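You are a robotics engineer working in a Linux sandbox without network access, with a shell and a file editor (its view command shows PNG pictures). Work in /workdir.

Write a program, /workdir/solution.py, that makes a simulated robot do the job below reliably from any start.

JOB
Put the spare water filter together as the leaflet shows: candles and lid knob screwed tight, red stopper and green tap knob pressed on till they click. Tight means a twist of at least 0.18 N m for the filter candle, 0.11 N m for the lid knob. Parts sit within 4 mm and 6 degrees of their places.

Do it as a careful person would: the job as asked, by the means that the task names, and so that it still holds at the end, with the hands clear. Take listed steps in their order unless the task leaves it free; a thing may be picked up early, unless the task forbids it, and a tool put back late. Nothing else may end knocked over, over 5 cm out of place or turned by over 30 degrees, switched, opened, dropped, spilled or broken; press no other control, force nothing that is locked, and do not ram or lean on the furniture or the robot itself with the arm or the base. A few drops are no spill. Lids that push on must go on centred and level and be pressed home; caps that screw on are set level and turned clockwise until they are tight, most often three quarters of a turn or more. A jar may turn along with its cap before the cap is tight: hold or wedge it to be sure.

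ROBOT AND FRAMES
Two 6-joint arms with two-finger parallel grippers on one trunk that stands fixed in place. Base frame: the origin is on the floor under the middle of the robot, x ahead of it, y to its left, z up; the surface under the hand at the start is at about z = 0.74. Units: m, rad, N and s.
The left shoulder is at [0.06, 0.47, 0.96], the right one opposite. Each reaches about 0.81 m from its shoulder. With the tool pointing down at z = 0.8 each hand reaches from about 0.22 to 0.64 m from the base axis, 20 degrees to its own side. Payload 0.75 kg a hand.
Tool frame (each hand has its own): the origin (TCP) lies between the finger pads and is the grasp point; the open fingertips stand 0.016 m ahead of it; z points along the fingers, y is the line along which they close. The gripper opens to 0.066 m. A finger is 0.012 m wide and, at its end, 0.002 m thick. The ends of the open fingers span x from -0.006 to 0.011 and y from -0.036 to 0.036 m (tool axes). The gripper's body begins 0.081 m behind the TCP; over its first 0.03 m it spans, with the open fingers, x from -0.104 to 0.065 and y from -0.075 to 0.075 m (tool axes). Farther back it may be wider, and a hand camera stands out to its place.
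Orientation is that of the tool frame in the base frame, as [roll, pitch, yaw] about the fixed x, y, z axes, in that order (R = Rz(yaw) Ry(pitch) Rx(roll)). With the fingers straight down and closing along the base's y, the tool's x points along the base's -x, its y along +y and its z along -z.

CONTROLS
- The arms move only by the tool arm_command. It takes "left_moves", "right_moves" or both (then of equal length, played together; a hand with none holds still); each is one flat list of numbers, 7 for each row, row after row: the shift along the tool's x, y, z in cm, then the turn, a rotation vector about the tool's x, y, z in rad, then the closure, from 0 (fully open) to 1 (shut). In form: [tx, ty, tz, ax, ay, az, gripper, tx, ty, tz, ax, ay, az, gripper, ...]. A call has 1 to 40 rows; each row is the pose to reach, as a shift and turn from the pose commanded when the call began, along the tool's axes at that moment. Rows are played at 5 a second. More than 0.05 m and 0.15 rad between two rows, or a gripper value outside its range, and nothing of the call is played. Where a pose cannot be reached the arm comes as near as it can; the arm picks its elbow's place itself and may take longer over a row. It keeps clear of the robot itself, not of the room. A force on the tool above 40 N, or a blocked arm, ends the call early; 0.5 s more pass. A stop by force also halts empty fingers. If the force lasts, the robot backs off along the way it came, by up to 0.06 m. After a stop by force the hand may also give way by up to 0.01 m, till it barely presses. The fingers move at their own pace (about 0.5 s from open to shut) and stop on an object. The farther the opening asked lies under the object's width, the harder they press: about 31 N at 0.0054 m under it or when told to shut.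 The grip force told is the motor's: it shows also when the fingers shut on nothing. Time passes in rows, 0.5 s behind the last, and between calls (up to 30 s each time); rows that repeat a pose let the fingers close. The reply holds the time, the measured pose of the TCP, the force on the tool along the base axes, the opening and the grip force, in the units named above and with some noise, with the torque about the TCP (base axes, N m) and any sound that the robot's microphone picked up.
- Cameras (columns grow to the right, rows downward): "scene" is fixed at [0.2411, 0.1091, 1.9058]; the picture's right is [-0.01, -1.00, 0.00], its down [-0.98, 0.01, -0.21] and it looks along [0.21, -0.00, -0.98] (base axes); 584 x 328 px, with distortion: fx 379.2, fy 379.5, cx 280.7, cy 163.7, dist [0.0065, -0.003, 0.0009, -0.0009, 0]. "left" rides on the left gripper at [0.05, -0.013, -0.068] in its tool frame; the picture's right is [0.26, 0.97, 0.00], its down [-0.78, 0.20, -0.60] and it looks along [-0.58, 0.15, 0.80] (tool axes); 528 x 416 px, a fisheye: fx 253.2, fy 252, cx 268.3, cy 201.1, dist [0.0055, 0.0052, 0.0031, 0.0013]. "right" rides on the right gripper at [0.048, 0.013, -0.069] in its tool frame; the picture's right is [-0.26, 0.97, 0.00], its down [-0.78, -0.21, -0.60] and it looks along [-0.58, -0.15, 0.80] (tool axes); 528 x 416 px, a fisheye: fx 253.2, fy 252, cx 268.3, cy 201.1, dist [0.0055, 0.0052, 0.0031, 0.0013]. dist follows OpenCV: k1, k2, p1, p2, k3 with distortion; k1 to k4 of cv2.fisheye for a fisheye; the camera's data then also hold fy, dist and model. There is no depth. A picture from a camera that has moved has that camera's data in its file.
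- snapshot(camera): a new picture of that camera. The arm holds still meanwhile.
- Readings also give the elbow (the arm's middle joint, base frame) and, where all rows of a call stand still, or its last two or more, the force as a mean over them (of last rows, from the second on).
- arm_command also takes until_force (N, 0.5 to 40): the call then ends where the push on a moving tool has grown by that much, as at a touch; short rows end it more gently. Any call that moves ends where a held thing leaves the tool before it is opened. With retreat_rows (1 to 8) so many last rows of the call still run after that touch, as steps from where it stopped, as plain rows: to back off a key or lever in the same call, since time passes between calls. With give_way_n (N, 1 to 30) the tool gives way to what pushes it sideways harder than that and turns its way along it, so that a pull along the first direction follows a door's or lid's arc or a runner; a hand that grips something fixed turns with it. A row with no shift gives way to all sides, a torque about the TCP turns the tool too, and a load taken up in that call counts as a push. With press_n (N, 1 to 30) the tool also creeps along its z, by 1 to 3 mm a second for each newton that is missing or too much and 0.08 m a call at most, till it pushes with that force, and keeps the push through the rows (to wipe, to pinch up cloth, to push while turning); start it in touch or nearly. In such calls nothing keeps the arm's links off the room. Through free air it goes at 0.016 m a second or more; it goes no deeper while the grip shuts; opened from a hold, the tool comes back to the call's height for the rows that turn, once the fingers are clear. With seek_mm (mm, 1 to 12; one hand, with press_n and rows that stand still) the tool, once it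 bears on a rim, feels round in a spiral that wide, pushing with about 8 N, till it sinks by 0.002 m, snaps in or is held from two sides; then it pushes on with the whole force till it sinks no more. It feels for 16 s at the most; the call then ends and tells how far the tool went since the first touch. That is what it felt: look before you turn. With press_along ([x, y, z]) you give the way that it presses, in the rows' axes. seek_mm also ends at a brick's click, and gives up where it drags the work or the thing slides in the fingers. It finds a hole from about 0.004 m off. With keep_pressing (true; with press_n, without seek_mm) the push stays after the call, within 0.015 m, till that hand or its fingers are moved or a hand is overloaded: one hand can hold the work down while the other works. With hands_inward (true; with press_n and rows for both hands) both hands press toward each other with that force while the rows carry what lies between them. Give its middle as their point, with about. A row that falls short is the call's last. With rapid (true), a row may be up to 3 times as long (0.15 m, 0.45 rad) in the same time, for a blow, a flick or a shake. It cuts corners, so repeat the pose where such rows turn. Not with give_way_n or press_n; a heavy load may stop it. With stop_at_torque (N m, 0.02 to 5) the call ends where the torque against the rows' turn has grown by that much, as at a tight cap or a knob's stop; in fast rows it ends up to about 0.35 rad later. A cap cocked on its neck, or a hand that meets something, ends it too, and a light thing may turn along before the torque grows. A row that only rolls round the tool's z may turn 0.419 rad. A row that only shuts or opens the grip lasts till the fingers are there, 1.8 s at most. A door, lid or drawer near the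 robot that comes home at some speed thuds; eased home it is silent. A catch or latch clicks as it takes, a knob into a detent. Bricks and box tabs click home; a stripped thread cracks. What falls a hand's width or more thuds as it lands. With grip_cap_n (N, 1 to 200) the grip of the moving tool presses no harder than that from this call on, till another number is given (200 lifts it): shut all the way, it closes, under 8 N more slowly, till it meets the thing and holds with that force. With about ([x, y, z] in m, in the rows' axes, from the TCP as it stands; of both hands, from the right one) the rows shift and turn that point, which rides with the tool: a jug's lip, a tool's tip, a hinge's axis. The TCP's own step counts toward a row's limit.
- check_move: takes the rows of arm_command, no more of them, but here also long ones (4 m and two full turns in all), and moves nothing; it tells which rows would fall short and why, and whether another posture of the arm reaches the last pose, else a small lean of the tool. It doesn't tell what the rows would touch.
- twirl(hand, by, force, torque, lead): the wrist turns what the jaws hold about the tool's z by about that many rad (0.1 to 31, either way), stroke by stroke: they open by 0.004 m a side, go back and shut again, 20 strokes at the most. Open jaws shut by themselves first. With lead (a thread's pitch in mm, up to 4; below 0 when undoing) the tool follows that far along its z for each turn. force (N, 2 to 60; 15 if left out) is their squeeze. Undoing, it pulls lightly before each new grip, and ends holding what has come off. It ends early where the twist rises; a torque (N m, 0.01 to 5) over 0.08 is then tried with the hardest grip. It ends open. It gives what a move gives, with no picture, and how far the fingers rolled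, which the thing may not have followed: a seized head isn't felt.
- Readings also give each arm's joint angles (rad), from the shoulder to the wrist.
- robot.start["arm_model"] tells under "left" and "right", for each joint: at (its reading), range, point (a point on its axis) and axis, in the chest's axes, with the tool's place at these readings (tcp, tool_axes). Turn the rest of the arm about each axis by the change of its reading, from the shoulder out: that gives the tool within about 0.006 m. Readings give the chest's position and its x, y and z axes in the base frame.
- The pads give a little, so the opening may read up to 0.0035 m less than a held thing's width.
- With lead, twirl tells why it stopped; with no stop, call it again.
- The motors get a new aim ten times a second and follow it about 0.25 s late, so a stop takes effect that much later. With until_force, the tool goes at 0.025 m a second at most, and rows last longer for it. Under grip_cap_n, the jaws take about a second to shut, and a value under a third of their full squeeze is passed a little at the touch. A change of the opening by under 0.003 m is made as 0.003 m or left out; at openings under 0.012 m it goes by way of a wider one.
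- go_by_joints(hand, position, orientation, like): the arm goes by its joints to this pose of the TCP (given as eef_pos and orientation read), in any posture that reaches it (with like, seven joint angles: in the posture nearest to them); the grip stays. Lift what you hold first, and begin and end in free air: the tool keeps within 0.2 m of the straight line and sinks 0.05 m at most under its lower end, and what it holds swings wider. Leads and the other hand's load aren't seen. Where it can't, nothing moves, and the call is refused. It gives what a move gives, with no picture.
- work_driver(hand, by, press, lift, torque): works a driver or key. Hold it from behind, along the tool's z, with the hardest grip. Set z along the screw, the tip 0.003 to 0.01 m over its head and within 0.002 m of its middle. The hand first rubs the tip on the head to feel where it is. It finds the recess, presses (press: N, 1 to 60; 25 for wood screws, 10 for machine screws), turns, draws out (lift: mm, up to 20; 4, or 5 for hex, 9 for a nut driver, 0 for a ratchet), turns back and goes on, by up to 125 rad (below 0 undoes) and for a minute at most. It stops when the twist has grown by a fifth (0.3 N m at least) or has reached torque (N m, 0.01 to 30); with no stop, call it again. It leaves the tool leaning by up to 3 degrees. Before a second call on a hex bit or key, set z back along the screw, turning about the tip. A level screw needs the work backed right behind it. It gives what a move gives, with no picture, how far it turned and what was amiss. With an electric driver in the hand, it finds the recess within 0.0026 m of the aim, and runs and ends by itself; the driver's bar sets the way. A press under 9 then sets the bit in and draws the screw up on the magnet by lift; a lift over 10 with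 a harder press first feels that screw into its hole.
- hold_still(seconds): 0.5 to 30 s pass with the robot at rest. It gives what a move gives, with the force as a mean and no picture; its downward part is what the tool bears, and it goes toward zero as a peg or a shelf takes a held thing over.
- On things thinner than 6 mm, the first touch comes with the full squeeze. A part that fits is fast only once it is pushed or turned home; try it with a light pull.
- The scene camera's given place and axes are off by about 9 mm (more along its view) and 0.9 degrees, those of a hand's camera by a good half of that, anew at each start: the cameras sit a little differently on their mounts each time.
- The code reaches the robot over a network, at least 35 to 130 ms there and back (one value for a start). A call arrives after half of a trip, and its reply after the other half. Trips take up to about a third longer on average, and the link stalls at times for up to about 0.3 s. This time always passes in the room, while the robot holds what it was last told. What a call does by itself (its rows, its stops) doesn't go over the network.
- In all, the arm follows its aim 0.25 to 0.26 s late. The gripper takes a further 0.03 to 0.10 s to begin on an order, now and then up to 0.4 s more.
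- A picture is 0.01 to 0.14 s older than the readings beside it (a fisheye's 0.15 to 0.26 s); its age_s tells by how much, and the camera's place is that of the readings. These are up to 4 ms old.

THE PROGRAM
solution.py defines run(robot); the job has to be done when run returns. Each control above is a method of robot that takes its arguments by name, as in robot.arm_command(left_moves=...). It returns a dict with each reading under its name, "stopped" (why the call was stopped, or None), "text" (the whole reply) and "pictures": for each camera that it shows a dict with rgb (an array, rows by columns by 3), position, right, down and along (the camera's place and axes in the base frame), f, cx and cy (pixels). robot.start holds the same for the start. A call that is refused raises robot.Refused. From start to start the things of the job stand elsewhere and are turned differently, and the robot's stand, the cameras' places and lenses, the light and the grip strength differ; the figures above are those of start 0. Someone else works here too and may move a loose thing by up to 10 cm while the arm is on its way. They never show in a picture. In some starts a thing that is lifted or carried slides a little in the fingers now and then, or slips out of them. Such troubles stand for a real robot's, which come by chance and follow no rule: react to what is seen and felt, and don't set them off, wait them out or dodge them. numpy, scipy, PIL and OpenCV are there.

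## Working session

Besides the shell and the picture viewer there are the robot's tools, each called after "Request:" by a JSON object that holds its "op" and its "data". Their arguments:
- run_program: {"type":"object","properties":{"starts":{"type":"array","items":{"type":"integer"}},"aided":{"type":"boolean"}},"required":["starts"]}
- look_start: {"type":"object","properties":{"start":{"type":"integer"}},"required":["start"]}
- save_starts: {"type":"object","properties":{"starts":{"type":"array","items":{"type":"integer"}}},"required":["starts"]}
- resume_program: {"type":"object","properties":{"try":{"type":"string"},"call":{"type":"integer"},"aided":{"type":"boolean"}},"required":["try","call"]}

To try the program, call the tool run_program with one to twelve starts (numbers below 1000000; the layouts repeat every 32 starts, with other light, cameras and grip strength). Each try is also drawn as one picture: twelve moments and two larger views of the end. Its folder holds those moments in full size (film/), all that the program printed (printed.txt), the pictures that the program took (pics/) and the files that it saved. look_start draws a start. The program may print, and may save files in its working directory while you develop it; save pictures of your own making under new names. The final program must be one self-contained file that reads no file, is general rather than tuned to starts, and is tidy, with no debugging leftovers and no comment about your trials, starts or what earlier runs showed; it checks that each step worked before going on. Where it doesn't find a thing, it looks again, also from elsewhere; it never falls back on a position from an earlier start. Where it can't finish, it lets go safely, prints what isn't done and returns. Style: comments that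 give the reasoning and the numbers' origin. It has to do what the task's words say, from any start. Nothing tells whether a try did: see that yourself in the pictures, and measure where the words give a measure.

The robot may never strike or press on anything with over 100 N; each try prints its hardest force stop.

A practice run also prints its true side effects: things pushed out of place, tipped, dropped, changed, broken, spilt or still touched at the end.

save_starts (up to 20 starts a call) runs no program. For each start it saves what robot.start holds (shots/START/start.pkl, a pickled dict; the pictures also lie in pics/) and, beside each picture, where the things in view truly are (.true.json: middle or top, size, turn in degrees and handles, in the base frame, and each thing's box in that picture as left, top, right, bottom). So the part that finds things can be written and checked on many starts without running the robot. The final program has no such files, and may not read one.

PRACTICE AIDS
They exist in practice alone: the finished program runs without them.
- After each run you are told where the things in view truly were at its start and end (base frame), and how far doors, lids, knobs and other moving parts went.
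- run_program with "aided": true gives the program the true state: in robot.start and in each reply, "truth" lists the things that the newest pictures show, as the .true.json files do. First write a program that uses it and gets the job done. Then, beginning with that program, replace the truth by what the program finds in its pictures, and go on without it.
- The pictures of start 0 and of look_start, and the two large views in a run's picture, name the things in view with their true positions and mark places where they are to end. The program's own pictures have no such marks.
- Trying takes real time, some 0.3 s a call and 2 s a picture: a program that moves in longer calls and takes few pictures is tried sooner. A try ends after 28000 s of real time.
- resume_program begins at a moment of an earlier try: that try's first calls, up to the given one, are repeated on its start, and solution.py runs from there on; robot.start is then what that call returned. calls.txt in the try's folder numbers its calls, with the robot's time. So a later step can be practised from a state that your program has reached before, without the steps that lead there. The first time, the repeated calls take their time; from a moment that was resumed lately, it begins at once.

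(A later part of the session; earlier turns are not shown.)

View /tmp/inner2.png

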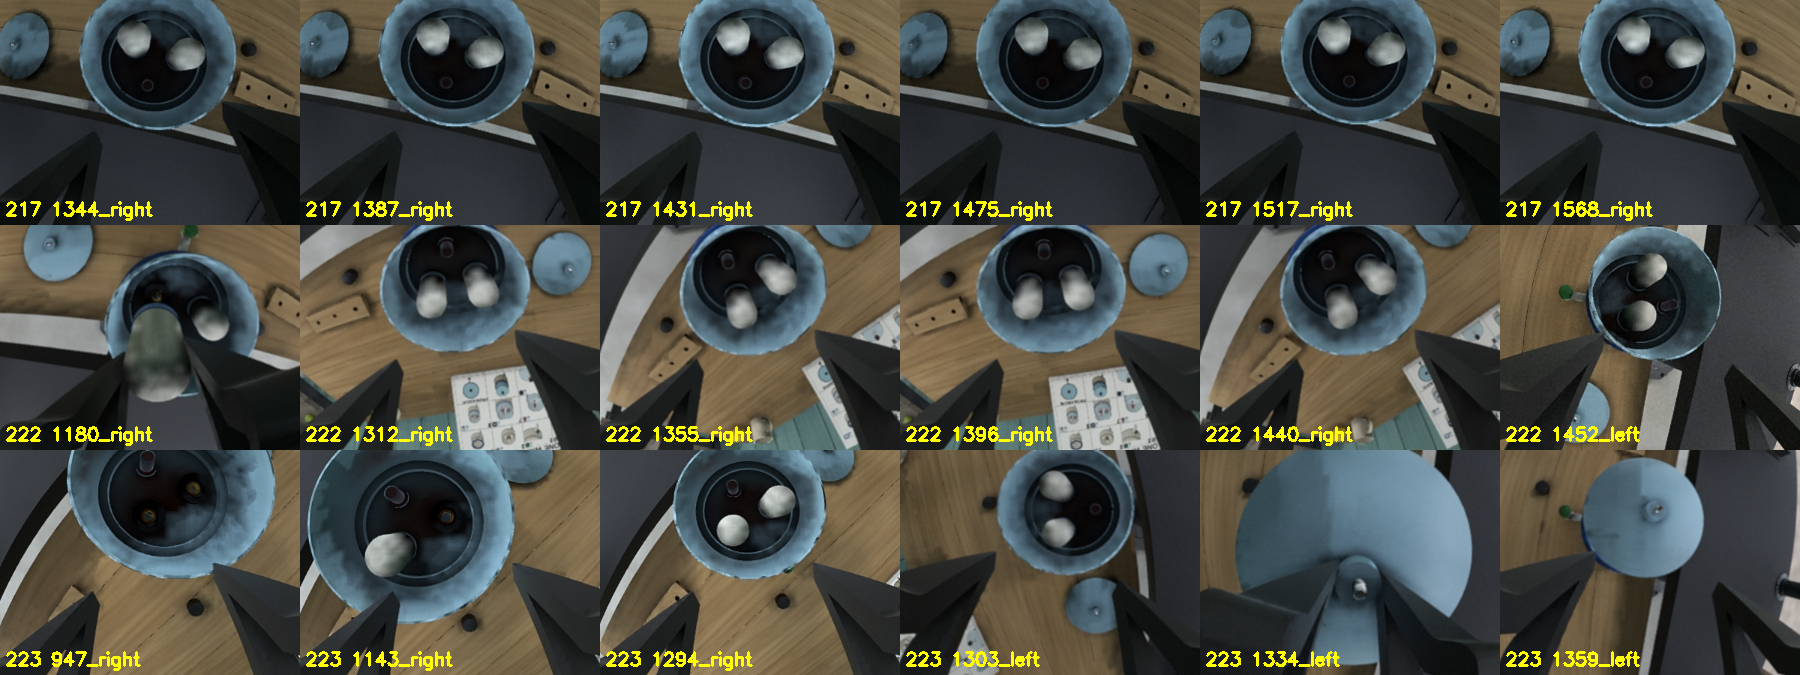

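View /tmp/sheet.png

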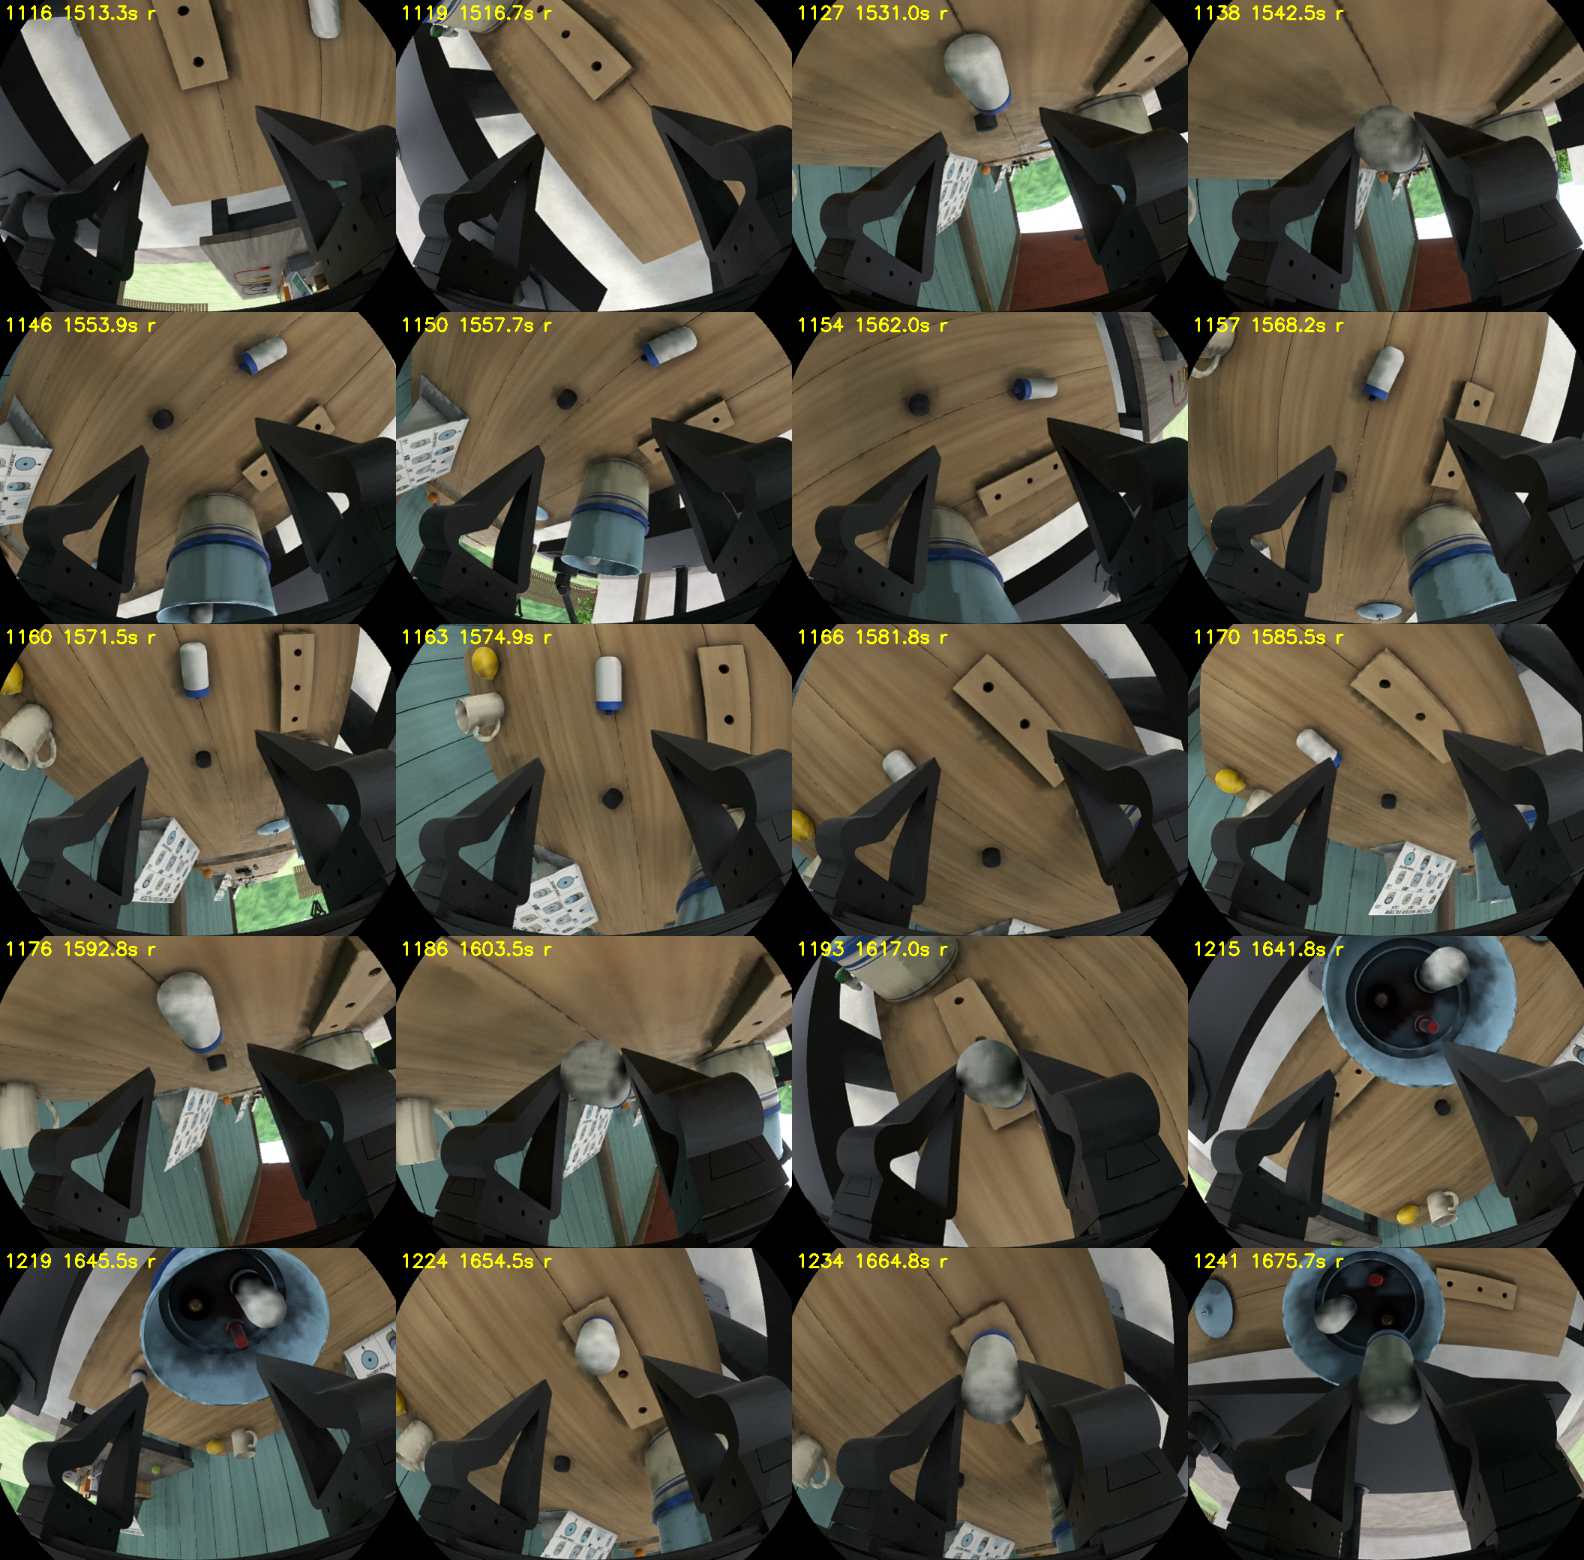

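```bash
cd /workdir && cmp solution.py runs/044_start223/solution.py && echo identical; grep -nE "open\(|pickle|truth|imread|imwrite|np\.load|np\.save|TODO|debug|import " solution.py; grep -nE "#.*(trial|run [0-9]|start [0-9]|earlier|practice)" solution.py; grep -n "print(" solution.py; cat runs/044_start2*/printed.txt | grep -c Setback
```

```text
identical
13:import re
14:from itertools import product
16:import cv2
17:import numpy as np
18:from scipy.optimize import linear_sum_assignment
19:from scipy.spatial import ConvexHull
20:from scipy.spatial.transform import Rotation
998:def footprint(points):
1014:            cells = footprint(apply(thing.T, thing.kind.solids[0].skin(15 * MM)))
1352:        free = room_beside(sum(footprint(apply(other.T, other.kind.skin)) for other in self.standing(thing)))
1459:                move = self.way_out(other, room_beside(footprint(apply(best.tool, hand_points(best.hold.opening)))))
1595:                if room[footprint(apply(thing.T, thing.kind.skin)) > 0].min(initial=1) < 0.012 or later > now + 2:
1606:            taken = taken | footprint(np.vstack([skin, skin + site - crock.T[:3, 3] * [1, 1, 0] - TABLE * UP]))
1617:        prints = {thing: footprint(apply(thing.T, thing.kind.skin)) > 0 for thing in self.standing(crock)}
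2408:                print(f"Setback in the step '{name}': {setback}.")
2432:        print("The filter is put together.")
2434:        print(f"Giving up: {trouble}. Not done: {'; '.join(name for name, _ in steps)}.")
2438:            print(f"The hands could not be taken away: {more}.")
9
```

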